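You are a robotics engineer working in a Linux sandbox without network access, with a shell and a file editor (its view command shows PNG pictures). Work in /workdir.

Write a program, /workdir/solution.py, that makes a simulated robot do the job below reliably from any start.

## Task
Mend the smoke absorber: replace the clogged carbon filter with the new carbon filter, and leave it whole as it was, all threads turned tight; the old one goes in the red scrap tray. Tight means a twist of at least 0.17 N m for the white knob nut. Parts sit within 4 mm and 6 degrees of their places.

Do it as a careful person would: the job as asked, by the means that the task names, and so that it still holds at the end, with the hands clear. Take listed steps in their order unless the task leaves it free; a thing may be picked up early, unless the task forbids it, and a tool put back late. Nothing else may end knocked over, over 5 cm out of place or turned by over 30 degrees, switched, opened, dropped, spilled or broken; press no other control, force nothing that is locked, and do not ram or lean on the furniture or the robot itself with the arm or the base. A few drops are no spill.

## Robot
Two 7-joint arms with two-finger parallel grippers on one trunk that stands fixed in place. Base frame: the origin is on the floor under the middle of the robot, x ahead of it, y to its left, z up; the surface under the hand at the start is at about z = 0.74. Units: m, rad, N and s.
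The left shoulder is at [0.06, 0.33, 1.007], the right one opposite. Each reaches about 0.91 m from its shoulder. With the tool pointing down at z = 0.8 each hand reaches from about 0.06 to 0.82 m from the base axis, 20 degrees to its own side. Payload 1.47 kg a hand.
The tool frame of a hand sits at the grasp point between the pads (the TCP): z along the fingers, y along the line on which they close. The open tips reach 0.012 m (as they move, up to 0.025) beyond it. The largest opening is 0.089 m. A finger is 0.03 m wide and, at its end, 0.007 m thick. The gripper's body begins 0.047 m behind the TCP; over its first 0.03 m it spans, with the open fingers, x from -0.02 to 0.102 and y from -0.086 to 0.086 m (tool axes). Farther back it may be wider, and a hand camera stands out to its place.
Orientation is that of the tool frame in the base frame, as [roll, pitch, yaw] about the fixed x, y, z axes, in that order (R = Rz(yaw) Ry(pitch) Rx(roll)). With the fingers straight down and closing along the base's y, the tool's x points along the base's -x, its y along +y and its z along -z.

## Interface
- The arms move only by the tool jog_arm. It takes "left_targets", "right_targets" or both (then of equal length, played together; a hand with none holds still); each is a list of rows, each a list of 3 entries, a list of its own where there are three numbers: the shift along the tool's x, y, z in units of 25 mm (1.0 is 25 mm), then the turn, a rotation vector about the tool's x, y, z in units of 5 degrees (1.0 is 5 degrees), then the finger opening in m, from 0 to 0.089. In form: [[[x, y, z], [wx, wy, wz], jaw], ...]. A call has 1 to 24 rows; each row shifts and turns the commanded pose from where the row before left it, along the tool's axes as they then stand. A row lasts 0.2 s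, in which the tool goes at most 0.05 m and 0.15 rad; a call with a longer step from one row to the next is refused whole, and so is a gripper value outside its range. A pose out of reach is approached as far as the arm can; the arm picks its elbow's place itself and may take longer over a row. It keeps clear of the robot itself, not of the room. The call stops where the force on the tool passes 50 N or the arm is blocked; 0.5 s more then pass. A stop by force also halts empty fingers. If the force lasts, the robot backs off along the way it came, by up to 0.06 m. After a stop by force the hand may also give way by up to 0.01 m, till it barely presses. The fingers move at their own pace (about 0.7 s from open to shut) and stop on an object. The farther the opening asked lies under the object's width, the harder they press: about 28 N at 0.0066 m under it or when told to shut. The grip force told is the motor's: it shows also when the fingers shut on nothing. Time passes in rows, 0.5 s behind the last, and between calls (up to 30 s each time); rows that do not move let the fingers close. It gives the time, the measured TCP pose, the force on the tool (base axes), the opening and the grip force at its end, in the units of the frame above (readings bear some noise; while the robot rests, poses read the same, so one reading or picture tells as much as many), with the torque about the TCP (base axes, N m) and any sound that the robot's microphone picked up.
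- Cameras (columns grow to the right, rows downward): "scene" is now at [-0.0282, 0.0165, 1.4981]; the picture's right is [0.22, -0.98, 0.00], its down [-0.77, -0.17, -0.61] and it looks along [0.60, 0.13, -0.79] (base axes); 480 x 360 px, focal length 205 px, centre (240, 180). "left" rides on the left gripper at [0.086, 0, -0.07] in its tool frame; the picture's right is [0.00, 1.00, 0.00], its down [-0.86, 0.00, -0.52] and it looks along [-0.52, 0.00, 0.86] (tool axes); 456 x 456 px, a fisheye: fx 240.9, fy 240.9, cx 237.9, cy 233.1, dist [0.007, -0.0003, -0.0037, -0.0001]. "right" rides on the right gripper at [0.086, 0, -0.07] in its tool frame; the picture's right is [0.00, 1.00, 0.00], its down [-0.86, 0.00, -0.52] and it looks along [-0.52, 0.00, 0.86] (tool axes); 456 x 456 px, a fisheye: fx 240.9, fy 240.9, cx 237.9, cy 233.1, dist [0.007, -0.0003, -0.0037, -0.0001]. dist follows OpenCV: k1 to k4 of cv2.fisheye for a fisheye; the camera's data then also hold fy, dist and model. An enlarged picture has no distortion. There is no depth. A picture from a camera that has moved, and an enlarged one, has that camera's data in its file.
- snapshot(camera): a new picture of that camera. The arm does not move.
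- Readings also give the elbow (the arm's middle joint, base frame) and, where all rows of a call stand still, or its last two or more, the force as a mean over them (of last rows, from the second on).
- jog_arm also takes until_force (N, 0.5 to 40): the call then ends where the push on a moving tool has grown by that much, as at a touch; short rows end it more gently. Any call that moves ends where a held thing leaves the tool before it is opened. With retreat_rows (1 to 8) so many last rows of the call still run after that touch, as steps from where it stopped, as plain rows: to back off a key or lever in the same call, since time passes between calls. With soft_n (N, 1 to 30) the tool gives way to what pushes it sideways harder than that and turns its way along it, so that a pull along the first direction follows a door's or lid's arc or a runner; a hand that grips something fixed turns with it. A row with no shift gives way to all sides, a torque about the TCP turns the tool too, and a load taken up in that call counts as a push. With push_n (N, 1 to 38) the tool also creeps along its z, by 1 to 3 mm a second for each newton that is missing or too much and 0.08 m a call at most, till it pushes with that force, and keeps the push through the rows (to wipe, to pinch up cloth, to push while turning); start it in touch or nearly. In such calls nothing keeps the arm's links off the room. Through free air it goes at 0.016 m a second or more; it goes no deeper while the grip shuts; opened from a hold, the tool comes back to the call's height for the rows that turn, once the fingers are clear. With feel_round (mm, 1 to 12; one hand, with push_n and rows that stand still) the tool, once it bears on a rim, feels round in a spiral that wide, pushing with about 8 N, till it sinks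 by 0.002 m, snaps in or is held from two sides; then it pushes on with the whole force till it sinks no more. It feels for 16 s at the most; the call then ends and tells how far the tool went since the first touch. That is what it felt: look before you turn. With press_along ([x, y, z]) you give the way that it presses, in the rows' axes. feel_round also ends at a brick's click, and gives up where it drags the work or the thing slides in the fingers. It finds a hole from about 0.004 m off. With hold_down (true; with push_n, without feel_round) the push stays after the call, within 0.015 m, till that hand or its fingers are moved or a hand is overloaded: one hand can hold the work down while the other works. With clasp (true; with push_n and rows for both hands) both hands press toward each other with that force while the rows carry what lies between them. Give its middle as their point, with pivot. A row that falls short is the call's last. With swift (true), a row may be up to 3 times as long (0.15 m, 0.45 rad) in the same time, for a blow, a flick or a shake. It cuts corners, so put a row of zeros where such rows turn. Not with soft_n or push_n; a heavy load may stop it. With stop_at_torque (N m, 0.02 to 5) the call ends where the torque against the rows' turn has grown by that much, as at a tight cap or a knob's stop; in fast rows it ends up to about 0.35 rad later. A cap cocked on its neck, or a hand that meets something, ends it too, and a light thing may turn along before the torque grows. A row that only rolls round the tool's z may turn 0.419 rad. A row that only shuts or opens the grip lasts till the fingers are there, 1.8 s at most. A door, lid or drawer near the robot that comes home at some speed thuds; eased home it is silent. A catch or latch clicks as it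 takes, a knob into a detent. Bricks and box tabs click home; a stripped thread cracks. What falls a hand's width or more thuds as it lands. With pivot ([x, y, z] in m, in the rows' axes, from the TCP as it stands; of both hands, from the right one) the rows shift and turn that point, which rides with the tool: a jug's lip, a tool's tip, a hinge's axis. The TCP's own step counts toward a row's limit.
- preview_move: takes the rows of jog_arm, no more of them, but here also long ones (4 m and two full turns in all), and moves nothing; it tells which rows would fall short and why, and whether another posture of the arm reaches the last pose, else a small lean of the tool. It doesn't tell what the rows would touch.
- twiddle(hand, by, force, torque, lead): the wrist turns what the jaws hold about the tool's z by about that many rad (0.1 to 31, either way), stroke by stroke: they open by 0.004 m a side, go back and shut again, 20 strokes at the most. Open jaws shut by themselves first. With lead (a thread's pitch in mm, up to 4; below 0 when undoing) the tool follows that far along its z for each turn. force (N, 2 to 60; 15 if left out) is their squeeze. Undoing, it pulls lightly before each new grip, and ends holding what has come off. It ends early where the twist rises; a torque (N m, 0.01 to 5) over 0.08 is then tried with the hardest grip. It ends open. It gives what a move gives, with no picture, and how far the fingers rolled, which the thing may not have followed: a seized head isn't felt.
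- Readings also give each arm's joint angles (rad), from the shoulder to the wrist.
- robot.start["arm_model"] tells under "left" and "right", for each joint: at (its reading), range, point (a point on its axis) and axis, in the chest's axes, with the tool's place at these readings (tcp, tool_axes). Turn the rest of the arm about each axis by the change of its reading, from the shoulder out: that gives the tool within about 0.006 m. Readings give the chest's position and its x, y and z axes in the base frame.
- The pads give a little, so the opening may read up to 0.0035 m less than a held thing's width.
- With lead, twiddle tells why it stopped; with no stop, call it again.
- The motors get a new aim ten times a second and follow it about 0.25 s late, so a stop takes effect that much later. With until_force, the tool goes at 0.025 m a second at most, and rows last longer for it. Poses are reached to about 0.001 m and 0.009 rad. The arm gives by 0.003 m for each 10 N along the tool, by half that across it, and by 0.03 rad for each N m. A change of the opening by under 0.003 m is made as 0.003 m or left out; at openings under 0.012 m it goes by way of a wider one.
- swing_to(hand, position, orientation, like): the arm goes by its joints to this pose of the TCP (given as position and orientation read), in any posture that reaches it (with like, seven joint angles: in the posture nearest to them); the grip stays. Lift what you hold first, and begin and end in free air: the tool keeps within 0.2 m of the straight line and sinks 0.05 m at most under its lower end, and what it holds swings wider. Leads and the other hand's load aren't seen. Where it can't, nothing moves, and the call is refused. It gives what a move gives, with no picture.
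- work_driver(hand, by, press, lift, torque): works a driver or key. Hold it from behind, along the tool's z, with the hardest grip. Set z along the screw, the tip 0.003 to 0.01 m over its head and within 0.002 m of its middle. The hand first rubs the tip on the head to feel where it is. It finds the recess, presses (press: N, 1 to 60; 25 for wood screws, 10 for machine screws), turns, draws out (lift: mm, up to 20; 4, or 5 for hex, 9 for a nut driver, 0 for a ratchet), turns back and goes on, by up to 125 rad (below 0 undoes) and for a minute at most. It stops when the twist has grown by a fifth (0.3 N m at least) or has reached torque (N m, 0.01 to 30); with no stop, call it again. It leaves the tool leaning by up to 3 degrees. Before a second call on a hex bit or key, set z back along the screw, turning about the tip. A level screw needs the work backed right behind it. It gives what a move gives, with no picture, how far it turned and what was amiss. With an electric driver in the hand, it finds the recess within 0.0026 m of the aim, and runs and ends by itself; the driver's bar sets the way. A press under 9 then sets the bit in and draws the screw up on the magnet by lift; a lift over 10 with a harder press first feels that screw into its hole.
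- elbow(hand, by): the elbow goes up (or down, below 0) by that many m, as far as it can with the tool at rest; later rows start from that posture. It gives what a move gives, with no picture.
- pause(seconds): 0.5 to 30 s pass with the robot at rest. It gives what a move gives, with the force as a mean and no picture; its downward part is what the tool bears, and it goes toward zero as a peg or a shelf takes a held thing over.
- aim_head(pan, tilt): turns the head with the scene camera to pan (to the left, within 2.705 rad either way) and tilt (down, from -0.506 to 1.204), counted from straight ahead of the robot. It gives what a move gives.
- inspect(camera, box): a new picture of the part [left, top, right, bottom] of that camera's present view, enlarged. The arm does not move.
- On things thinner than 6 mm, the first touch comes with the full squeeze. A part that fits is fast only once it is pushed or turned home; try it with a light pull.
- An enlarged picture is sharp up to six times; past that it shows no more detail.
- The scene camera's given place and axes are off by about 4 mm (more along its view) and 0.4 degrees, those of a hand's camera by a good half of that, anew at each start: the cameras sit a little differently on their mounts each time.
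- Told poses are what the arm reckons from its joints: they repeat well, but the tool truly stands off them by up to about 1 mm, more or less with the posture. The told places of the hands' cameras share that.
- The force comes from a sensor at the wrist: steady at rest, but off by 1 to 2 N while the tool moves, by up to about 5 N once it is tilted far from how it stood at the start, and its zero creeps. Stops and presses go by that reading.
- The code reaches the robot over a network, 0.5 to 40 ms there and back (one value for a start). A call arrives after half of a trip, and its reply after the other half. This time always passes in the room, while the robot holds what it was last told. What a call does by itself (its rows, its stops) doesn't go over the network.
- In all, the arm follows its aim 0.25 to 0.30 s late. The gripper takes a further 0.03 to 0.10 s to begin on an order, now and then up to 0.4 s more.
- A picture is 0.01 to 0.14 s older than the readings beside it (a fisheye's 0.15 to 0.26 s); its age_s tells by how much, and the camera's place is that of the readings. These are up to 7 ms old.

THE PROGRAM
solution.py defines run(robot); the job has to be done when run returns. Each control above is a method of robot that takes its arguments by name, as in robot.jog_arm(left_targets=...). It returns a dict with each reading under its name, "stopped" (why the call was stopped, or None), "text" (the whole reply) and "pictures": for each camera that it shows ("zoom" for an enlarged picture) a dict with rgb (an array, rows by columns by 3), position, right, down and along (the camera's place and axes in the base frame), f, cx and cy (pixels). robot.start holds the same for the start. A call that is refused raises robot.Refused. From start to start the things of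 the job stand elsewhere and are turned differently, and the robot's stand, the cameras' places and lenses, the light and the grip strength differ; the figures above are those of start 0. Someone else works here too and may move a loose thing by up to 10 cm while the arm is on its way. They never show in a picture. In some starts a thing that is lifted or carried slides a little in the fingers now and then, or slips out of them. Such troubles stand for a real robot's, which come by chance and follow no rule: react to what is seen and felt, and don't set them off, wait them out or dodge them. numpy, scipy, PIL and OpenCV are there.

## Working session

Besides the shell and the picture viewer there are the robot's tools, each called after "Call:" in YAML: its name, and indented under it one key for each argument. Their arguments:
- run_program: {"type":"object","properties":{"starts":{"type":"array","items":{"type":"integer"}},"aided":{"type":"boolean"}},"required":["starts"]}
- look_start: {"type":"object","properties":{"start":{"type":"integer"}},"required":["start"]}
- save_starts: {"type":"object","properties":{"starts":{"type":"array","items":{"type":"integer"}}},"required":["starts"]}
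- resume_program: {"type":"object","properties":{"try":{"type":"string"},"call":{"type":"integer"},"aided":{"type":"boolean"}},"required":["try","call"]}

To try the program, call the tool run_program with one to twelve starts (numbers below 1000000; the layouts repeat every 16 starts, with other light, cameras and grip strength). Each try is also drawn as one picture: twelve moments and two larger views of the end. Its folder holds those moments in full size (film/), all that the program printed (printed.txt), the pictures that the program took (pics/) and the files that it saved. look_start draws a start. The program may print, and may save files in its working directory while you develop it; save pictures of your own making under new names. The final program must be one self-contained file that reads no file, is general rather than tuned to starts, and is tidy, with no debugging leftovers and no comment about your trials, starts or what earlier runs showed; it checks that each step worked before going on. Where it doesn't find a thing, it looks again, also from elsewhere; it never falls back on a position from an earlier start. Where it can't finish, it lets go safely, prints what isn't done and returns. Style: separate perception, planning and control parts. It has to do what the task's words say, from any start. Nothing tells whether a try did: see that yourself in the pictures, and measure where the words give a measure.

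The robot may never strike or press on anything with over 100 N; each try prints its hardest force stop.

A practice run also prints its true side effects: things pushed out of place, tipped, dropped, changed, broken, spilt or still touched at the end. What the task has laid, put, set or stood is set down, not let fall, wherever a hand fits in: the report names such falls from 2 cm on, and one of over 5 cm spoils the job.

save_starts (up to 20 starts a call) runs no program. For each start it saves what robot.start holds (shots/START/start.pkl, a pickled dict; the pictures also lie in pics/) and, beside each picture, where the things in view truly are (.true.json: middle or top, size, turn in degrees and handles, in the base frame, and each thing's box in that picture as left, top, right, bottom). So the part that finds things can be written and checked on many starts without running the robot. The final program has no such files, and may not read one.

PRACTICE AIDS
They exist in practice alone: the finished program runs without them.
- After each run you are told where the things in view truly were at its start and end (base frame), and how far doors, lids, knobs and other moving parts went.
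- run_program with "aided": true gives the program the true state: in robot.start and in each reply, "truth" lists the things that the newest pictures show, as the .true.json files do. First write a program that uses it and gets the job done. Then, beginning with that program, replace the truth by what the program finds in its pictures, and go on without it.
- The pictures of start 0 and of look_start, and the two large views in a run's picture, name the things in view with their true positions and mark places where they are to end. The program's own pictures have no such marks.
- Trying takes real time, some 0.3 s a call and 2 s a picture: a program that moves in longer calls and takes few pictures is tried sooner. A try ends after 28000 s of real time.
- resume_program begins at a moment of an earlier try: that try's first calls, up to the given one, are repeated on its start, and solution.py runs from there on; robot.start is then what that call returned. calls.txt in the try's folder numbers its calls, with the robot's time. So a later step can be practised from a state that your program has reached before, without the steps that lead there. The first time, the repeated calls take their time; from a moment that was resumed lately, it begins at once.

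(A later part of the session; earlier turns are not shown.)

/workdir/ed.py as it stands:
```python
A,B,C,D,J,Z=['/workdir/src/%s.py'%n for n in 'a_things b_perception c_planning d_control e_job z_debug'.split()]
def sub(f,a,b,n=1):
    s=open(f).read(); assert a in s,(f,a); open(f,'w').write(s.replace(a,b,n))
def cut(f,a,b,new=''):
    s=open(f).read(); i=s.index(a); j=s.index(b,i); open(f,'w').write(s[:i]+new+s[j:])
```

```bash
cd /workdir && sed -n 1671,2030p solution.py
```

```text
        """Brings fallen nuts upright onto free spots, in as many grasps as that takes."""
        for nut, _ in product(self.kit.nuts, range(6)):
            if nut.fallen:
                self._lay_down(self._pick(nut, partial(self.planner.righting, nut)))
                self.scout.find_lost()
        if any(nut.fallen for nut in self.kit.nuts):
            raise Trouble("a fallen nut does not stay upright")

    def _pick(self, thing, plan_for, sides=SIDES):
        """Looks at a thing, and takes it up as plan_for says; gives the hand."""
        def planned(among):
            if found := plan_for(among):
                return found
            raise Trouble(f"there is no way to move the {thing.name}")

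        plan = planned(sides)
        hand = self.hands[plan.side]
        try:
            self.scout.locate(hand, thing, plan.grasp)
            plan = planned([hand.side])
            if thing.fallen or abs(hand.arm.turn(hand.pose, thing.pose @ plan.grasp)) > 0.3:
                self.scout.look_from(hand, thing.pose @ plan.grasp, thing.shape)
            self.reach(hand, thing, plan.grasp)
            hand.take(thing, plan.grasp)
        except Trouble:
            self.planner.shun(thing, plan.side, plan.grasp)
            raise
        self.origin = None if thing.fallen else Goals(thing.pose, thing.holder)
        self.lift_off(hand)
        return hand

    def reach(self, hand, thing, grasp):
        """Brings the open fingers down around a thing's handle."""
        target = thing.pose @ grasp
        over = target @ frame((0, 0, -0.025 * thing.fallen))
        hand.set_jaw(opening_for(thing.shape))
        hand.settle(raised(over, max(hand.aim[2, 3] - over[2, 3] - 0.005, 0.0)))
        met = (thing.fallen and hand.feel(over)) or hand.feel(target)
        if met and np.linalg.norm(hand.pose[:3, 3] - target[:3, 3]) > 0.004:
            raise Trouble(f"the fingers met something over the {thing.name}")

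    def lift(self, hand):
        """Raises the load to its carrying height; tells whether it came freely."""
        thing = hand.load
        rise = self.planner.carry_height(thing) - lowest(hand.load_pose, thing.shape.outline.corners)
        return rise < 0.002 or not hand.feel(raised(hand.aim, rise), 20.0 if thing is self.kit.absorber else 7.0)

    def lift_off(self, hand):
        """Lifts a thing that has just been gripped; one that is caught is left where it was."""
        thing, start = hand.load, hand.aim
        pose, holder, fallen = thing.pose, thing.holder, thing.fallen
        self.kit.put(thing, hand.load_pose, fallen=fallen)
        if not self.lift(hand):
            hand.feel(start)
            hand.let_go()
            self.kit.put(thing, pose, holder, fallen)
            raise Trouble(f"the {thing.name} is caught")

    def _over(self, hand, goal):
        """The tool's pose that has the load at its carrying height over a goal."""
        return raised(goal, self.planner.carry_height(hand.load) - goal[2, 3]) @ np.linalg.inv(hand.hold)

    def _carry(self, hand, goal):
        over = self._over(hand, goal)
        hand.glide(over, hand.arm.turn(hand.aim, over))

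    def _onward(self, hand, goals):
        plan = self.planner.onward(hand.load, goals, hand.side, np.linalg.inv(hand.hold))
        if plan is None:
            raise Trouble(f"there is no way to bring the {hand.load.name} to its place")
        return plan

    def line_up(self, hand, goals):
        """Carries the load to over a goal, and looks at both; gives the goal as it is seen."""
        thing, holder = hand.load, goals.holder
        for _ in range(3):
            plan = self._onward(hand, goals)
            goal = Goals(plan.goal, holder)
            vantage = None if holder is None else plan.goal if thing.shape is NUT else self.planner.vantage(thing, plan)
            if vantage is not None:
                self._carry(hand, vantage)
                if not (self.scout.sight(hand, holder) or thing.shape is NUT and self.scout.sight_anew(hand, holder)):
                    raise self.scout.missed(holder)
            if apart(goal.poses[0], plan.goal) < 0.015:
                self._carry(hand, goal.poses[0])
                slid = thing is not self.kit.absorber and self.scout.check_hold(hand) > 0.002
                if slid and thing.shape is NUT and holder:
                    raise Trouble(f"the {thing.name} has slid in the fingers")
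                return goal.poses[0]
        raise Trouble(f"the {holder.name} does not stay in place")

    def lower(self, hand, goal, snug=None):
        """Lowers the load by touch; tells whether it is borne at the goal. A fit is pushed home to within snug."""
        target = goal @ np.linalg.inv(hand.hold)
        hand.settle(raised(target, hand.aim[2, 3] - target[2, 3]))
        borne = hand.feel(raised(target, -0.012), 10.0 if hand.load is self.kit.absorber else TOUCH)
        if snug and hand.pose[2, 3] - target[2, 3] > snug:
            borne = hand.feel(raised(target, -0.012), PUSH)
        return borne and hand.pose[2, 3] - target[2, 3] < (snug or 0.007)

    def deliver(self, hand, goals):
        """Sets the load down at one of its goals, and looks whether it lies there."""
        thing = hand.load
        for _ in range(3):
            goal = self.line_up(hand, goals)
            if self.lower(hand, goal, 0.003 if goals.holder is self.kit.absorber else None):
                break
            self.lift(hand)
        else:
            if goals.holder:
                goals.holder.lost = True
            raise Trouble(f"the {thing.name} does not come down at its place")
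        hand.let_go()
        self.kit.put(thing, goal, goals.holder)
        self.scout.locate(self.withdraw(hand), thing, np.linalg.inv(hand.hold))

    def _lay_down(self, hand):
        """Lets a fallen nut go on the bench, as near to upright as its grasp allows."""
        nut = hand.load
        goal = self._onward(hand, self.planner.landings(nut, np.linalg.inv(hand.hold))).goal
        self.scout.go(hand, self._over(hand, goal))
        if not self.lower(hand, goal):
            raise Trouble(f"the {nut.name} does not come down on the bench")
        hand.let_go()
        nut.lost = True
        self.withdraw(hand)

    def withdraw(self, hand):
        """Takes an empty hand up and off whatever is between its fingers."""
        if hand.aim[2, 3] < CLEAR - 0.003:
            if hand.gap > max(hand.jaw + 0.002, 0.003):
                hand.set_jaw(min(hand.gap + 0.012, FULLY_OPEN))
            hand.glide(raised(hand.aim, CLEAR - hand.aim[2, 3]))
        return hand

    def free_hands(self):
        """Gets the hands empty and clear: a load goes back where it came from, or else onto the bench."""
        for hand in self.hands.values():
            if thing := hand.load:
                origin, self.origin = self.origin, None
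                hand.set_jaw(SHUT)
                self.lift(hand)
                if thing.fallen and thing.shape is NUT:
                    self._lay_down(hand)
                else:
                    self.deliver(hand, origin or self.planner.spots_for(thing))
                    self.planner.shun(thing, hand.side, np.linalg.inv(hand.hold))
            self.withdraw(hand)

    def give_up(self):
        """Leaves the hands empty; a load that has no other place is set down on what is under it."""
        with suppress(Trouble):
            self.free_hands()
        for hand in self.hands.values():
            with suppress(Trouble):
                if hand.load:
                    hand.feel(raised(hand.aim, BENCH - 0.005 - hand.load_pose[2, 3]))
                    hand.let_go()
                self.withdraw(hand)


class Job:
    def __init__(self, robot):
        rig = Rig(robot)
        self.kit = Kit()
        self.hands = {side: Hand(rig, side) for side in SIDES}
        self.scout = Scout(rig, self.hands, self.kit)
        self.handler = Handler(self.scout)
        self.home = None   # where the absorber stood

    @property
    def planner(self):
        return self.scout.planner

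    def steps(self):
        kit, (first, second), move = self.kit, self.kit.nuts, self.handler.move
        return [("find the things", self.get_ready),
                ("bring the absorber within reach", self.bring_within_reach),
                ("take the first nut off", lambda: self.take_off(first)),
                ("take the second nut off", lambda: self.take_off(second)),
                ("lay the grille aside", lambda: move(kit.grille, self.planner.spots_for(kit.grille))),
                ("put the clogged filter in the tray", lambda: move(kit.old_filter, tray_goals(kit.tray))),
                ("fit the new filter", lambda: move(kit.new_filter, filter_goals(kit.absorber))),
                ("fit the grille", lambda: move(kit.grille, grille_goals(kit.absorber))),
                ("screw the first nut tight", lambda: self.screw_on(first)),
                ("screw the second nut tight", lambda: self.screw_on(second)),
                ("put the absorber back", self.put_back),
                ("take the hands away", self.scout.park)]

    def attempt(self, step):
        """Does a step; after a trouble it tidies up and begins the step anew."""
        troubles = []
        while True:
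            try:
                self.handler.free_hands()
                self.scout.find_lost()
                self.handler.right_nuts()
                return step()
            except Trouble as trouble:
                troubles.append(str(trouble))
                if len(troubles) == TRIES or troubles.count(troubles[-1]) == SAME_TRIES:
                    raise

    # ---- the absorber's place ----

    def get_ready(self):
        for hand in self.hands.values():
            hand.swing(first_route(hand.arm, hand.joints))
        self.scout.survey()

    def bring_within_reach(self):
        absorber, new_filter = self.kit.absorber, self.kit.new_filter
        self.scout.calibrate(self.scout.nearest_hand(absorber.middle))
        if self.home is None:
            self.home = absorber.pose
        pose = self.planner.work_pose(absorber, self.kit.tray, new_filter)
        if pose is None:
            self.handler.move(new_filter, self.planner.spots_away_from(new_filter, absorber))
            raise Trouble("no place on the bench puts the absorber in reach")
        self.handler.move(absorber, Goals(pose))

    def put_back(self):
        absorber = self.kit.absorber
        if apart(self.home, absorber.pose) > 0.01 or abs(wrap(yaw_of(self.home) - yaw_of(absorber.pose))) > 0.1:
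            self.handler.move(absorber, self.planner.spots_at(absorber, self.home))

    # ---- nuts ----

    def wrench(self, nut):
        """The hand that suits turning this nut."""
        stud = self.kit.stud(nut)[None]
        costs = {hand: self.planner.wrench_costs(side, stud)[0] for side, hand in self.hands.items()}
        if not np.isfinite(min(costs.values())):
            raise Trouble(f"the {nut.name} is out of reach")
        return min(costs, key=costs.get)

    def reach_for(self, nut, wind):
        """Brings the open fingers around a nut on its stud, with the wrist wound to this angle."""
        hand = self.wrench(nut)
        grasp = frame((0, 0, TIP_GAP + FINGERTIP)) @ DOWN
        upright = hand.arm.upright((nut.pose @ grasp)[:3, 3])
        self.scout.locate(hand, nut, np.linalg.inv(nut.pose) @ upright)
        hand.jaw = opening_for(NUT)
        hand.wind_to(wind)
        nut.pose = frame(nut.pose[:3, 3], yaw_of(hand.aim) + np.pi)
        self.handler.reach(hand, nut, grasp)
        return hand, grasp

    def rise_of(self, nut):
        return nut.pose[2, 3] - BENCH - NUT_SEAT

    def unscrew(self, nut):
        """Turns a nut off its stud; gives the hand that then holds it."""
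        hand, grasp = self.reach_for(nut, STROKE / 2)
        for _ in range(16):
            hand.set_jaw(SHUT if self.rise_of(nut) < PITCH / 2 else LIGHT_GRIP)
            if not hand.grips(NUT):
                raise Trouble(f"the fingers missed the {nut.name}")
            rise = min(PITCH * STROKE / (2 * np.pi), NUT_TRAVEL - self.rise_of(nut))
            if hand.roll(-STROKE, rise):
                raise Trouble(f"the {nut.name} does not turn")
            nut.pose = raised(nut.pose, rise)
            if self.rise_of(nut) > NUT_TRAVEL - PITCH / 2 and hand.pulls_free():
                hand.take(nut, grasp)
                self.handler.origin = None
                self.handler.lift_off(hand)
                return hand
            hand.set_jaw(opening_for(NUT))
            hand.roll(STROKE)
        raise Trouble(f"the {nut.name} does not come off")

    def take_off(self, nut):
        if nut.holder:
            hand = self.unscrew(nut)
            self.handler.deliver(hand, self.planner.spots_beside_grille(nut, self.kit.grille))
        else:
            self.handler.move(nut, self.planner.spots_beside_grille(nut, self.kit.grille))

    def set_on_stud(self, hand, goal):
        """Lowers the held nut over its stud; where it meets the stud's end, it tries round about."""
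        for shift in np.vstack([np.zeros(3), circle(0.0018, 0.0, 6)]):
            if self.handler.lower(hand, frame(shift) @ goal, 0.001):
                return True
            hand.glide(raised(hand.aim, 0.003))
        return False

    def start_thread(self, nut):
        """Sets a nut on its stud, and turns it until the thread holds it."""
        goals = Goals(self.kit.stud(nut, NUT_TRAVEL) @ frame(yaw=np.radians(np.arange(0, 360, 30))), self.kit.absorber)
        hand = self.handler.fetch(nut, goals, [self.wrench(nut).side])
        height = self.handler.line_up(hand, goals)[2, 3]
        hand.wind_to(-STROKE / 2)
        stud = self.scout.measure_stud(hand, self.kit.stud(nut))
        if not self.set_on_stud(hand, frame((*stud[:2, 3], height), yaw_of(hand.load_pose))):
            raise Trouble(f"the {nut.name} does not go over its stud")
        hand.set_jaw(LIGHT_GRIP)
        hand.roll(STROKE, height - 2.5 * PITCH - (hand.aim @ hand.hold)[2, 3], stop_at_torque=0.2)
        if hand.pulls_free():
            raise Trouble(f"the {nut.name} does not take its thread")
        hand.let_go()
        self.kit.put(nut, self.kit.stud(nut, NUT_TRAVEL - PITCH), self.kit.absorber)
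        self.handler.withdraw(hand)

    def screw_on(self, nut):
        if nut.holder is None:
            self.start_thread(nut)
        hand, _ = self.reach_for(nut, -STROKE / 2)
        for _ in range(14):
            hand.set_jaw(LIGHT_GRIP)
            sink = min(PITCH * STROKE / (2 * np.pi), self.rise_of(nut))
            stiff = hand.roll(STROKE, -sink, stop_at_torque=0.15)
            nut.pose = raised(nut.pose, 0.0 if stiff else -sink)
            hand.set_jaw(opening_for(NUT))
            if (stiff or sink < PITCH / 10) and self.tighten(hand):
                return self.check_seat(hand, nut)
            hand.wind_to(-STROKE / 2)
        raise Trouble(f"the {nut.name} does not get tight")

    @staticmethod
    def tighten(hand):
        """Tells whether the nut takes the torque, and takes it again without turning on. It then gets a last nip."""
        hand.wind_to(-1.0)
        for attempt in range(4):
            turned = hand.tighten(TIGHT, 3.0)
            if turned is None:
                break
            if attempt and turned < 0.15:
                for _ in range(2):
                    hand.tighten(NIP, 1.0)
                return True
        return False

    def check_seat(self, hand, nut):
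        """Feels whether a tight nut is down on the grille; one that has jammed higher up is taken off again."""
        seated = frame((*hand.aim[:2, 3], BENCH + NUT_SEAT + NUT.top + FINGERTIP), yaw_of(hand.aim) + np.pi) @ DOWN
        hand.glide(raised(seated, NUT_TRAVEL + 0.004))
        hand.set_jaw(0.014)
        if not hand.feel(raised(seated, -0.004)):
            raise Trouble(f"the {nut.name} is not on its stud")
        rise = hand.pose[2, 3] - seated[2, 3]
        self.handler.withdraw(hand)
        nut.pose = self.kit.stud(nut, rise if rise > 0.0025 else 0.0)
        if rise > 0.0025:
            self.take_off(nut)
            raise Trouble(f"the {nut.name} has jammed over its seat")


def run(robot):
    job = Job(robot)
    steps = job.steps()
    for done, (_, step) in enumerate(steps):
        try:
            job.attempt(step)
        except Trouble as trouble:
            job.handler.give_up()
            print(f"Stopped, since {trouble}. Not done: {'; '.join(name for name, _ in steps[done:])}.")
            return
    print("The smoke absorber is mended.")
```

Call:
run_program:
  starts: [200,201,202,203,204,205,206,207,208,209,210,211]
  aided: false

```text
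start 200: the program ran to its end; ended at 772 s after 425 calls; force stops 0; side effects: none; picture: runs/031_start200/film.png
truly, at the start (base frame, m): smoke absorber middle [0.702, -0.13, 0.783], turned -68.0 degrees; new carbon filter middle [0.579, 0.229, 0.754], turned -83.0 degrees; absorber grille middle [0.702, -0.13, 0.822], turned -68.0 degrees; white knob nut middle [0.675, -0.06, 0.822], turned -68.0 degrees; white knob nut middle [0.73, -0.199, 0.822], turned -68.0 degrees; clogged carbon filter middle [0.702, -0.13, 0.792], turned -68.0 degrees; red scrap tray top [0.781, 0.124, 0.744], turned -150.0 degrees; servo motor middle [0.623, -0.384, 0.75], turned -78.0 degrees; brown kit box right front ear middle [0.584, -0.526, 0.741], turned to -0.0 degrees (shut 90.0, open 0.0); pulse tester middle [0.74, -0.385, 0.75], turned -10.0 degrees; brown kit box inner wall middle [0.69, -0.473, 0.741], turned to 0.0 degrees (shut 90.0, open 0.0); brown kit box wall top middle [0.69, -0.5, 0.741], turned to -0.0 degrees (shut 90.0, open 0.0); brown kit box front wall middle [0.69, -0.528, 0.741], turned to -0.0 degrees (shut 90.0, open 0.0); brown kit box right side middle [0.584, -0.638, 0.741], turned to 0.0 degrees (shut 90.0, open 0.0); brown kit box left front ear middle [0.796, -0.526, 0.741], turned to -0.0 degrees (shut 90.0, open 0.0); brown kit box middle [0.69, -0.638, 0.741], turned -180.0 degrees
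truly, at the end (base frame, m): smoke absorber middle [0.703, -0.129, 0.783], turned -69.0 degrees; new carbon filter middle [0.703, -0.13, 0.792], turned -69.0 degrees; absorber grille middle [0.703, -0.129, 0.822], turned -69.0 degrees; white knob nut middle [0.676, -0.059, 0.822], turned -151.0 degrees; white knob nut middle [0.73, -0.199, 0.822], turned -145.0 degrees; clogged carbon filter middle [0.781, 0.124, 0.758], turned -60.0 degrees; red scrap tray top [0.781, 0.124, 0.744], turned -150.0 degrees
truly, parts that move: brown kit box right front ear turns from 90 (shut) to 0 (open) degrees: -0 at the start, -0 to -0 on the way, -0 at the end; brown kit box inner wall turns from 90 (shut) to 0 (open) degrees: 0 at the start, 0 to 0 on the way, 0 at the end; brown kit box wall top turns from 90 (shut) to 0 (open) degrees: -0 at the start, -0 to -0 on the way, -0 at the end; brown kit box front wall turns from 90 (shut) to 0 (open) degrees: -0 at the start, -0 to -0 on the way, -0 at the end; brown kit box right side turns from 90 (shut) to 0 (open) degrees: 0 at the start, 0 to 0 on the way, 0 at the end; brown kit box left front ear turns from 90 (shut) to 0 (open) degrees: -0 at the start, -0 to -0 on the way, -0 at the end
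The smoke absorber is mended.

start 201: the program ran to its end; ended at 807 s after 446 calls; force stops 0; side effects: none; picture: runs/031_start201/film.png
truly, at the start (base frame, m): smoke absorber middle [0.682, 0.062, 0.783], turned -5.0 degrees; new carbon filter middle [0.486, -0.11, 0.754], turned 170.0 degrees; absorber grille middle [0.682, 0.062, 0.822], turned -5.0 degrees; white knob nut middle [0.607, 0.068, 0.822], turned -5.0 degrees; white knob nut middle [0.756, 0.055, 0.822], turned -5.0 degrees; clogged carbon filter middle [0.682, 0.062, 0.792], turned -5.0 degrees; red scrap tray top [0.4, 0.085, 0.744], turned 0.0 degrees; leaflet middle [0.625, 0.364, 0.873], turned 1.0 degrees; scrap tray middle [0.4, 0.085, 0.754], turned 0.0 degrees
truly, at the end (base frame, m): smoke absorber middle [0.682, 0.06, 0.783], turned -5.0 degrees; new carbon filter middle [0.682, 0.06, 0.792], turned 175.0 degrees; absorber grille middle [0.682, 0.061, 0.822], turned -5.0 degrees; white knob nut middle [0.607, 0.067, 0.822], turned -85.0 degrees; white knob nut middle [0.757, 0.054, 0.822], turned -66.0 degrees; clogged carbon filter middle [0.4, 0.086, 0.758], turned 0.0 degrees; red scrap tray top [0.4, 0.085, 0.744], turned 0.0 degrees; leaflet middle [0.625, 0.364, 0.873], turned 1.0 degrees; scrap tray middle [0.4, 0.085, 0.754], turned 0.0 degrees
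truly, parts that move: brown kit box inner wall turns from 90 (shut) to 0 (open) degrees: 0 at the start, 0 to 0 on the way, 0 at the end; brown kit box wall top turns from 90 (shut) to 0 (open) degrees: -0 at the start, -0 to -0 on the way, -0 at the end; brown kit box left front ear turns from 90 (shut) to 0 (open) degrees: -0 at the start, -0 to -0 on the way, -0 at the end; brown kit box front wall turns from 90 (shut) to 0 (open) degrees: -0 at the start, -0 to -0 on the way, -0 at the end
The smoke absorber is mended.

start 202: the program ran to its end; ended at 791 s after 440 calls; force stops 0; side effects: none; picture: runs/031_start202/film.png
truly, at the start (base frame, m): smoke absorber middle [0.679, -0.048, 0.783], turned -19.0 degrees; new carbon filter middle [0.674, 0.138, 0.754], turned 4.0 degrees; absorber grille middle [0.679, -0.048, 0.822], turned -19.0 degrees; white knob nut middle [0.608, -0.024, 0.822], turned -19.0 degrees; white knob nut middle [0.75, -0.072, 0.822], turned -19.0 degrees; clogged carbon filter middle [0.679, -0.048, 0.792], turned -19.0 degrees; red scrap tray top [0.372, -0.07, 0.744], turned 87.0 degrees; scrap tray middle [0.372, -0.07, 0.754], turned 87.0 degrees; leaflet middle [0.595, 0.349, 0.873], turned 6.0 degrees
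truly, at the end (base frame, m): smoke absorber middle [0.68, -0.048, 0.783], turned -19.0 degrees; new carbon filter middle [0.68, -0.048, 0.792], turned -18.0 degrees; absorber grille middle [0.68, -0.048, 0.822], turned -19.0 degrees; white knob nut middle [0.609, -0.024, 0.822], turned -117.0 degrees; white knob nut middle [0.751, -0.072, 0.822], turned -87.0 degrees; clogged carbon filter middle [0.373, -0.07, 0.758], turned -3.0 degrees; red scrap tray top [0.372, -0.07, 0.744], turned 87.0 degrees; leaflet middle [0.595, 0.349, 0.873], turned 6.0 degrees; scrap tray middle [0.372, -0.07, 0.754], turned 87.0 degrees
truly, parts that move: brown kit box inner wall turns from 90 (shut) to 0 (open) degrees: 0 at the start, 0 to 0 on the way, 0 at the end; brown kit box wall top turns from 90 (shut) to 0 (open) degrees: -0 at the start, -0 to -0 on the way, -0 at the end; brown kit box right front ear turns from 90 (shut) to 0 (open) degrees: -0 at the start, -0 to -0 on the way, -0 at the end; brown kit box front wall turns from 90 (shut) to 0 (open) degrees: -0 at the start, -0 to -0 on the way, -0 at the end
The smoke absorber is mended.

start 203: the program ran to its end; ended at 718 s after 392 calls; force stops 0; side effects: none; picture: runs/031_start203/film.png
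truly, at the start (base frame, m): smoke absorber middle [0.681, 0.117, 0.783], turned -31.0 degrees; new carbon filter middle [0.431, -0.092, 0.754], turned -15.0 degrees; absorber grille middle [0.681, 0.117, 0.822], turned -31.0 degrees; white knob nut middle [0.617, 0.155, 0.822], turned -31.0 degrees; white knob nut middle [0.745, 0.078, 0.822], turned -31.0 degrees; clogged carbon filter middle [0.681, 0.117, 0.792], turned -31.0 degrees; red scrap tray top [0.4, 0.085, 0.744], turned 0.0 degrees; leaflet middle [0.523, 0.34, 0.873], turned 0.0 degrees; scrap tray middle [0.4, 0.085, 0.754], turned 0.0 degrees
truly, at the end (base frame, m): smoke absorber middle [0.68, 0.117, 0.783], turned -31.0 degrees; new carbon filter middle [0.68, 0.117, 0.792], turned -31.0 degrees; absorber grille middle [0.68, 0.117, 0.822], turned -31.0 degrees; white knob nut middle [0.615, 0.156, 0.822], turned -122.0 degrees; white knob nut middle [0.744, 0.079, 0.822], turned -100.0 degrees; clogged carbon filter middle [0.401, 0.085, 0.758], turned 0.0 degrees; red scrap tray top [0.4, 0.085, 0.744], turned 0.0 degrees; leaflet middle [0.523, 0.34, 0.873], turned 0.0 degrees; scrap tray middle [0.4, 0.085, 0.754], turned 0.0 degrees
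truly, parts that move: brown kit box inner wall turns from 90 (shut) to 0 (open) degrees: 0 at the start, 0 to 0 on the way, 0 at the end; brown kit box wall top turns from 90 (shut) to 0 (open) degrees: -0 at the start, -0 to -0 on the way, -0 at the end; brown kit box left front ear turns from 90 (shut) to 0 (open) degrees: -0 at the start, -0 to -0 on the way, -0 at the end; brown kit box front wall turns from 90 (shut) to 0 (open) degrees: -0 at the start, -0 to -0 on the way, -0 at the end
The smoke absorber is mended.

start 204: the program ran to its end; ended at 952 s after 519 calls; force stops 0; side effects: none; picture: runs/031_start204/film.png
truly, at the start (base frame, m): smoke absorber middle [0.633, 0.123, 0.783], turned 4.0 degrees; new carbon filter middle [0.621, -0.118, 0.754], turned -77.0 degrees; absorber grille middle [0.633, 0.123, 0.822], turned 4.0 degrees; white knob nut middle [0.558, 0.118, 0.822], turned 4.0 degrees; white knob nut middle [0.708, 0.128, 0.822], turned 4.0 degrees; clogged carbon filter middle [0.633, 0.123, 0.792], turned 4.0 degrees; red scrap tray top [0.4, 0.085, 0.744], turned 0.0 degrees; scrap tray middle [0.4, 0.085, 0.754], turned 0.0 degrees; leaflet middle [0.672, 0.327, 0.873], turned 4.0 degrees
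truly, at the end (base frame, m): smoke absorber middle [0.633, 0.123, 0.783], turned 4.0 degrees; new carbon filter middle [0.633, 0.124, 0.792], turned 4.0 degrees; absorber grille middle [0.633, 0.124, 0.822], turned 4.0 degrees; white knob nut middle [0.558, 0.118, 0.822], turned -73.0 degrees; white knob nut middle [0.708, 0.129, 0.822], turned -76.0 degrees; clogged carbon filter middle [0.4, 0.085, 0.758], turned 0.0 degrees; red scrap tray top [0.4, 0.085, 0.744], turned 0.0 degrees; leaflet middle [0.672, 0.327, 0.873], turned 4.0 degrees; scrap tray middle [0.4, 0.085, 0.754], turned 0.0 degrees
truly, parts that move: brown kit box inner wall turns from 90 (shut) to 0 (open) degrees: 0 at the start, 0 to 0 on the way, 0 at the end; brown kit box left front ear turns from 90 (shut) to 0 (open) degrees: -0 at the start, -0 to -0 on the way, -0 at the end; brown kit box front wall turns from 90 (shut) to 0 (open) degrees: -0 at the start, -0 to -0 on the way, -0 at the end
The smoke absorber is mended.

start 205: the program ran to its end; ended at 753 s after 412 calls; force stops 0; side effects: none; picture: runs/031_start205/film.png
truly, at the start (base frame, m): smoke absorber middle [0.692, 0.005, 0.783], turned -23.0 degrees; new carbon filter middle [0.452, -0.103, 0.754], turned 121.0 degrees; absorber grille middle [0.692, 0.005, 0.822], turned -23.0 degrees; white knob nut middle [0.622, 0.034, 0.822], turned -23.0 degrees; white knob nut middle [0.761, -0.024, 0.822], turned -23.0 degrees; clogged carbon filter middle [0.692, 0.005, 0.792], turned -23.0 degrees; red scrap tray top [0.4, 0.085, 0.744], turned 0.0 degrees; scrap tray middle [0.4, 0.085, 0.754], turned 0.0 degrees; leaflet middle [0.607, 0.339, 0.873], turned 8.0 degrees
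truly, at the end (base frame, m): smoke absorber middle [0.691, 0.006, 0.783], turned -23.0 degrees; new carbon filter middle [0.69, 0.007, 0.792], turned 157.0 degrees; absorber grille middle [0.692, 0.006, 0.822], turned -23.0 degrees; white knob nut middle [0.622, 0.035, 0.822], turned -40.0 degrees; white knob nut middle [0.76, -0.023, 0.822], turned -104.0 degrees; clogged carbon filter middle [0.4, 0.085, 0.758], turned 0.0 degrees; red scrap tray top [0.4, 0.085, 0.744], turned 0.0 degrees; leaflet middle [0.607, 0.339, 0.873], turned 8.0 degrees; scrap tray middle [0.4, 0.085, 0.754], turned 0.0 degrees
truly, parts that move: brown kit box inner wall turns from 90 (shut) to 0 (open) degrees: 0 at the start, 0 to 0 on the way, 0 at the end; brown kit box wall top turns from 90 (shut) to 0 (open) degrees: -0 at the start, -0 to -0 on the way, -0 at the end; brown kit box right front ear turns from 90 (shut) to 0 (open) degrees: -0 at the start, -0 to -0 on the way, -0 at the end; brown kit box front wall turns from 90 (shut) to 0 (open) degrees: -0 at the start, -0 to -0 on the way, -0 at the end; brown kit box left front ear turns from 90 (shut) to 0 (open) degrees: -0 at the start, -0 to -0 on the way, -0 at the end
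The smoke absorber is mended.

start 206: the program ran to its end; ended at 762 s after 428 calls; force stops 0; side effects: none; picture: runs/031_start206/film.png
truly, at the start (base frame, m): smoke absorber middle [0.694, 0.04, 0.783], turned 32.0 degrees; new carbon filter middle [0.43, -0.124, 0.754], turned 173.0 degrees; absorber grille middle [0.694, 0.04, 0.822], turned 32.0 degrees; white knob nut middle [0.631, 0.001, 0.822], turned 32.0 degrees; white knob nut middle [0.758, 0.08, 0.822], turned 32.0 degrees; clogged carbon filter middle [0.694, 0.04, 0.792], turned 32.0 degrees; red scrap tray top [0.451, 0.072, 0.744], turned 2.0 degrees; leaflet middle [0.618, 0.334, 0.873], turned -9.0 degrees; scrap tray middle [0.451, 0.072, 0.754], turned 2.0 degrees
truly, at the end (base frame, m): smoke absorber middle [0.695, 0.04, 0.783], turned 32.0 degrees; new carbon filter middle [0.695, 0.04, 0.792], turned -148.0 degrees; absorber grille middle [0.695, 0.04, 0.822], turned 32.0 degrees; white knob nut middle [0.632, 0.0, 0.822], turned -49.0 degrees; white knob nut middle [0.759, 0.08, 0.822], turned -48.0 degrees; clogged carbon filter middle [0.452, 0.072, 0.758], turned 92.0 degrees; red scrap tray top [0.451, 0.072, 0.744], turned 2.0 degrees; leaflet middle [0.618, 0.334, 0.873], turned -9.0 degrees
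truly, parts that move: brown kit box inner wall turns from 90 (shut) to 0 (open) degrees: 0 at the start, 0 to 0 on the way, 0 at the end; brown kit box wall top turns from 90 (shut) to 0 (open) degrees: -0 at the start, -0 to -0 on the way, -0 at the end; brown kit box left front ear turns from 90 (shut) to 0 (open) degrees: -0 at the start, -0 to -0 on the way, -0 at the end; brown kit box front wall turns from 90 (shut) to 0 (open) degrees: -0 at the start, -0 to -0 on the way, -0 at the end
The smoke absorber is mended.

start 207: the program ran to its end; ended at 758 s after 406 calls; force stops 0; side effects: none; picture: runs/031_start207/film.png
truly, at the start (base frame, m): smoke absorber middle [0.651, 0.161, 0.783], turned 3.0 degrees; new carbon filter middle [0.696, -0.064, 0.754], turned -89.0 degrees; absorber grille middle [0.651, 0.161, 0.822], turned 3.0 degrees; white knob nut middle [0.576, 0.156, 0.822], turned 3.0 degrees; white knob nut middle [0.726, 0.165, 0.822], turned 3.0 degrees; clogged carbon filter middle [0.651, 0.161, 0.792], turned 3.0 degrees; red scrap tray top [0.434, -0.001, 0.744], turned 16.0 degrees; leaflet middle [0.65, 0.372, 0.873], turned 1.0 degrees; scrap tray middle [0.434, -0.001, 0.754], turned 16.0 degrees
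truly, at the end (base frame, m): smoke absorber middle [0.651, 0.161, 0.783], turned 4.0 degrees; new carbon filter middle [0.65, 0.16, 0.792], turned 4.0 degrees; absorber grille middle [0.651, 0.161, 0.822], turned 3.0 degrees; white knob nut middle [0.576, 0.156, 0.822], turned -76.0 degrees; white knob nut middle [0.726, 0.166, 0.822], turned 164.0 degrees; clogged carbon filter middle [0.435, -0.002, 0.758], turned -74.0 degrees; red scrap tray top [0.434, -0.001, 0.744], turned 16.0 degrees; leaflet middle [0.65, 0.372, 0.873], turned 1.0 degrees
truly, parts that move: brown kit box inner wall turns from 90 (shut) to 0 (open) degrees: 0 at the start, 0 to 0 on the way, 0 at the end; brown kit box left front ear turns from 90 (shut) to 0 (open) degrees: -0 at the start, -0 to -0 on the way, -0 at the end; brown kit box wall top turns from 90 (shut) to 0 (open) degrees: -0 at the start, -0 to -0 on the way, -0 at the end
The smoke absorber is mended.

start 208: the program ran to its end; ended at 731 s after 392 calls; force stops 0; side effects: none; picture: runs/031_start208/film.png
truly, at the start (base frame, m): smoke absorber middle [0.645, 0.164, 0.783], turned 59.0 degrees; new carbon filter middle [0.441, -0.012, 0.754], turned 164.0 degrees; absorber grille middle [0.645, 0.164, 0.822], turned 59.0 degrees; white knob nut middle [0.606, 0.101, 0.822], turned 59.0 degrees; white knob nut middle [0.684, 0.228, 0.822], turned 59.0 degrees; clogged carbon filter middle [0.645, 0.164, 0.792], turned 59.0 degrees; red scrap tray top [0.427, 0.171, 0.744], turned -5.0 degrees; scrap tray middle [0.427, 0.171, 0.754], turned -5.0 degrees; leaflet middle [0.515, 0.44, 0.873], turned -6.0 degrees
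truly, at the end (base frame, m): smoke absorber middle [0.646, 0.164, 0.783], turned 58.0 degrees; new carbon filter middle [0.646, 0.164, 0.792], turned -122.0 degrees; absorber grille middle [0.646, 0.163, 0.822], turned 58.0 degrees; white knob nut middle [0.607, 0.1, 0.822], turned -21.0 degrees; white knob nut middle [0.686, 0.228, 0.822], turned -21.0 degrees; clogged carbon filter middle [0.427, 0.17, 0.758], turned -6.0 degrees; red scrap tray top [0.427, 0.171, 0.744], turned -5.0 degrees; leaflet middle [0.515, 0.44, 0.873], turned -6.0 degrees; scrap tray middle [0.427, 0.171, 0.754], turned -5.0 degrees
truly, parts that move: brown kit box inner wall turns from 90 (shut) to 0 (open) degrees: 0 at the start, 0 to 0 on the way, 0 at the end; brown kit box wall top turns from 90 (shut) to 0 (open) degrees: -0 at the start, -0 to -0 on the way, -0 at the end; brown kit box left front ear turns from 90 (shut) to 0 (open) degrees: -0 at the start, -0 to -0 on the way, -0 at the end; brown kit box front wall turns from 90 (shut) to 0 (open) degrees: -0 at the start, -0 to -0 on the way, -0 at the end
The smoke absorber is mended.

start 209: the program ran to its end; ended at 772 s after 419 calls; force stops 0; side effects: none; picture: runs/031_start209/film.png
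truly, at the start (base frame, m): smoke absorber middle [0.684, -0.016, 0.783], turned 35.0 degrees; new carbon filter middle [0.446, -0.105, 0.754], turned 12.0 degrees; absorber grille middle [0.684, -0.016, 0.822], turned 35.0 degrees; white knob nut middle [0.623, -0.059, 0.822], turned 35.0 degrees; white knob nut middle [0.746, 0.027, 0.822], turned 35.0 degrees; clogged carbon filter middle [0.684, -0.016, 0.792], turned 35.0 degrees; red scrap tray top [0.4, 0.085, 0.744], turned 0.0 degrees; scrap tray middle [0.4, 0.085, 0.754], turned 0.0 degrees; leaflet middle [0.647, 0.345, 0.873], turned 3.0 degrees
truly, at the end (base frame, m): smoke absorber middle [0.684, -0.017, 0.783], turned 35.0 degrees; new carbon filter middle [0.684, -0.017, 0.792], turned 35.0 degrees; absorber grille middle [0.685, -0.016, 0.822], turned 35.0 degrees; white knob nut middle [0.623, -0.06, 0.822], turned -44.0 degrees; white knob nut middle [0.746, 0.027, 0.822], turned -44.0 degrees; clogged carbon filter middle [0.401, 0.086, 0.758], turned 0.0 degrees; red scrap tray top [0.4, 0.085, 0.744], turned 0.0 degrees; leaflet middle [0.647, 0.345, 0.873], turned 3.0 degrees; scrap tray middle [0.4, 0.085, 0.754], turned 0.0 degrees
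truly, parts that move: brown kit box inner wall turns from 90 (shut) to 0 (open) degrees: 0 at the start, 0 to 0 on the way, 0 at the end; brown kit box wall top turns from 90 (shut) to 0 (open) degrees: -0 at the start, -0 to -0 on the way, -0 at the end; brown kit box left front ear turns from 90 (shut) to 0 (open) degrees: -0 at the start, -0 to -0 on the way, -0 at the end; brown kit box front wall turns from 90 (shut) to 0 (open) degrees: -0 at the start, -0 to -0 on the way, -0 at the end; brown kit box right front ear turns from 90 (shut) to 0 (open) degrees: -0 at the start, -0 to -0 on the way, -0 at the end
The smoke absorber is mended.

start 210: the program ran to its end; ended at 759 s after 418 calls; force stops 0; side effects: none; picture: runs/031_start210/film.png
truly, at the start (base frame, m): smoke absorber middle [0.696, -0.044, 0.783], turned -53.0 degrees; new carbon filter middle [0.438, -0.094, 0.754], turned -102.0 degrees; absorber grille middle [0.696, -0.044, 0.822], turned -53.0 degrees; white knob nut middle [0.651, 0.016, 0.822], turned -53.0 degrees; white knob nut middle [0.742, -0.104, 0.822], turned -53.0 degrees; clogged carbon filter middle [0.696, -0.044, 0.792], turned -53.0 degrees; red scrap tray top [0.45, 0.085, 0.744], turned 0.0 degrees; scrap tray middle [0.45, 0.085, 0.754], turned 0.0 degrees; leaflet middle [0.622, 0.32, 0.873], turned 1.0 degrees
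truly, at the end (base frame, m): smoke absorber middle [0.697, -0.044, 0.783], turned -53.0 degrees; new carbon filter middle [0.698, -0.044, 0.792], turned -53.0 degrees; absorber grille middle [0.697, -0.044, 0.822], turned -53.0 degrees; white knob nut middle [0.652, 0.016, 0.822], turned -99.0 degrees; white knob nut middle [0.742, -0.103, 0.822], turned 103.0 degrees; clogged carbon filter middle [0.451, 0.086, 0.758], turned -90.0 degrees; red scrap tray top [0.45, 0.085, 0.744], turned 0.0 degrees; leaflet middle [0.622, 0.32, 0.873], turned 1.0 degrees; scrap tray middle [0.45, 0.085, 0.754], turned 0.0 degrees
truly, parts that move: brown kit box inner wall turns from 90 (shut) to 0 (open) degrees: 0 at the start, 0 to 0 on the way, 0 at the end; brown kit box wall top turns from 90 (shut) to 0 (open) degrees: -0 at the start, -0 to -0 on the way, -0 at the end; brown kit box left front ear turns from 90 (shut) to 0 (open) degrees: -0 at the start, -0 to -0 on the way, -0 at the end
The smoke absorber is mended.

start 211: the program ran to its end; ended at 736 s after 402 calls; force stops 0; side effects: none; picture: runs/031_start211/film.png
truly, at the start (base frame, m): smoke absorber middle [0.671, 0.12, 0.783], turned 0.0 degrees; new carbon filter middle [0.455, -0.064, 0.754], turned 132.0 degrees; absorber grille middle [0.671, 0.12, 0.822], turned 0.0 degrees; white knob nut middle [0.596, 0.12, 0.822], turned 0.0 degrees; white knob nut middle [0.746, 0.12, 0.822], turned 0.0 degrees; clogged carbon filter middle [0.671, 0.12, 0.792], turned 0.0 degrees; red scrap tray top [0.679, -0.088, 0.744], turned 109.0 degrees; leaflet middle [0.683, 0.325, 0.873], turned 5.0 degrees; scrap tray middle [0.679, -0.088, 0.754], turned 109.0 degrees
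truly, at the end (base frame, m): smoke absorber middle [0.671, 0.121, 0.783], turned 0.0 degrees; new carbon filter middle [0.671, 0.121, 0.792], turned 180.0 degrees; absorber grille middle [0.671, 0.12, 0.822], turned 0.0 degrees; white knob nut middle [0.596, 0.121, 0.822], turned -75.0 degrees; white knob nut middle [0.746, 0.121, 0.822], turned -76.0 degrees; clogged carbon filter middle [0.68, -0.086, 0.758], turned 19.0 degrees; red scrap tray top [0.679, -0.088, 0.744], turned 109.0 degrees; leaflet middle [0.683, 0.325, 0.873], turned 5.0 degrees
truly, parts that move: brown kit box inner wall turns from 90 (shut) to 0 (open) degrees: 0 at the start, 0 to 0 on the way, 0 at the end; brown kit box wall top turns from 90 (shut) to 0 (open) degrees: -0 at the start, -0 to -0 on the way, -0 at the end; brown kit box left front ear turns from 90 (shut) to 0 (open) degrees: -0 at the start, -0 to -0 on the way, -0 at the end; brown kit box front wall turns from 90 (shut) to 0 (open) degrees: -0 at the start, -0 to -0 on the way, -0 at the end
The smoke absorber is mended.
```

```bash
cd /workdir && cp solution.py sol_final_031.py && ls runs/031_start207 && tail -n 75 runs/031_start207/calls.txt | cut -c1-220; ls e*.py; for f in e7.py e8.py; do echo "== $f"; head -50 $f; done
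```

```text
calls.txt
film
film.png
pics
printed.txt
solution.py
332 592.5 s jog_arm
333 594.1 s jog_arm
334 595.8 s jog_arm
335 597.1 s jog_arm
336 602.4 s jog_arm
337 606.0 s jog_arm
338 607.1 s jog_arm
339 607.9 s jog_arm
340 608.8 s jog_arm
341 609.8 s jog_arm
342 613.5 s swing_to
343 614.5 s jog_arm
344 615.2 s jog_arm
345 615.2 s inspect
346 616.3 s jog_arm
347 616.3 s inspect
348 618.3 s jog_arm
349 619.1 s jog_arm
350 621.6 s jog_arm
351 623.1 s jog_arm
352 626.4 s jog_arm
353 627.4 s jog_arm
354 630.6 s jog_arm
355 631.6 s jog_arm
356 634.9 s jog_arm
357 635.9 s jog_arm
358 639.4 s jog_arm
359 640.3 s jog_arm
360 643.7 s jog_arm
361 644.6 s jog_arm
362 648.0 s jog_arm
363 648.9 s jog_arm
364 652.2 s jog_arm
365 653.2 s jog_arm
366 656.5 s jog_arm
367 658.0 s jog_arm
368 661.4 s jog_arm
369 662.3 s jog_arm
370 665.8 s jog_arm
371 667.2 s jog_arm
372 670.6 s jog_arm
373 671.5 s jog_arm
374 674.9 s jog_arm
375 675.8 s jog_arm
376 676.9 s jog_arm
377 677.8 s jog_arm
378 679.0 s jog_arm
379 690.8 s twiddle
380 702.1 s twiddle
381 713.6 s twiddle
382 724.9 s twiddle
383 725.9 s jog_arm
384 726.8 s jog_arm
385 728.8 s jog_arm
386 729.8 s jog_arm
387 732.3 s swing_to
388 733.7 s jog_arm
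389 734.4 s jog_arm
390 734.4 s inspect
391 735.9 s jog_arm
392 736.6 s jog_arm
393 740.1 s jog_arm
394 741.3 s jog_arm
395 742.4 s jog_arm
396 746.2 s jog_arm
397 746.9 s jog_arm
398 748.6 s jog_arm
399 750.3 s jog_arm
400 751.3 s jog_arm
401 752.3 s swing_to
402 753.4 s jog_arm
403 754.2 s jog_arm
404 754.2 s inspect
405 756.6 s swing_to
406 758.1 s swing_to
e1.py
e2.py
e3.py
e4.py
e5.py
e6.py
e7.py
e8.py
ed.py
ev.py
== e7.py
from ed import *
cut(B,'    weights = {colour: part / (2 * area)','def match','''    return {colour: np.float32(part / area) for colour, part in parts.items()}, np.float32(band / band.sum())


''')
cut(B,'    agreement = {colour: 2 * share','def search','''    clear = 0.4 * view.sample(view.classes["green"], pixels) + 0.6 * (1 - 2 * shares[shape.outline.colour])

    def mean(*pairs):
        total = sum(cv2.matchTemplate(image * seen, weight, cv2.TM_CCORR) for image, weight in pairs)
        return total / np.maximum(cv2.matchTemplate(seen, sum(weight for _, weight in pairs), cv2.TM_CCORR), 0.25)

    scores = []
    for turn in turns:
        parts, band = templates(view, shape, frame(centre, yaw_of(guess) + turn), cells, step)
        scores.append(mean(*((shares[colour], part) for colour, part in parts.items())) + (mean((clear, band)) - 1) / 2)
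    return np.array(scores)


''')
== e8.py
from ed import *
sub(B,'''        shares["white"] = cv2.morphologyEx(shares["white"], cv2.MORPH_TOPHAT, np.ones((int(0.03 / step),) * 2))
''','''        wide = np.ones((int(0.03 / step),) * 2)
        shares["white"] = cv2.morphologyEx(np.maximum(shares["white"], 1 - seen), cv2.MORPH_TOPHAT, wide)
''')
sub(B,'* step < shape.radius] = -1','* step < shape.radius + 0.02] = -1')
sub(B,'''    support: float = 0.0       # share of the visible outline that lies on edges in the picture
''','''    support: float = 0.0       # share of the visible outline that lies on edges, in the two best pictures
''')
cut(B,'    def misses(values, edges):','def along_tab','''    def misses(values):
        pose, _ = unpack(values)
        for view, (points, normals, pixels, _) in zip(views, edges):
            world = place(pose, points)
            yield ((view.project(world) - pixels) * normals).sum(1) / view.scale(world)

    for width in np.geomspace(reach, 0.001, 3 + int(reach > 0.005) * 3):
        edges = [find_edges(view, shape, unpack(change)[0], width) for view in views]
        # the edges at a thing's foot are blurred by its shadow
        trust = np.concatenate([clear * np.where(points[:, 2] > foot, 1.0, 0.02) for points, _, _, clear in edges])
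        for tolerance in (width / 2, width / 4, width / 6):
            miss, *varied = (np.concatenate(list(misses(change + step))) for step in 1e-3 * np.eye(13, 12, -1))
            slopes = (np.array(varied) - miss).T / 1e-3
            weights = trust / (1 + (miss / tolerance) ** 2) / (0.0006 + width / 2) ** 2
            change = change - np.linalg.solve(slopes.T * weights @ slopes + np.eye(12),
                                              slopes.T @ (weights * miss) + change)
    pose, mount = unpack(change)
    close = np.maximum(0.0005 + shape.radius / 200, 1.0 / views[0].scale(pose[:3, 3]))
    hits = [(clear & (abs(miss) < close))[points[:, 2] > foot]
            for miss, (points, _, _, clear) in zip(misses(change), edges)]
    hits = np.concatenate(sorted(hits, key=np.sum)[-2:])
    for view, camera in zip(views, cameras):
        view.camera = camera
    return Fit(pose, mount, hits.sum() / max(hits.size, 1), hits.sum())


''')
```

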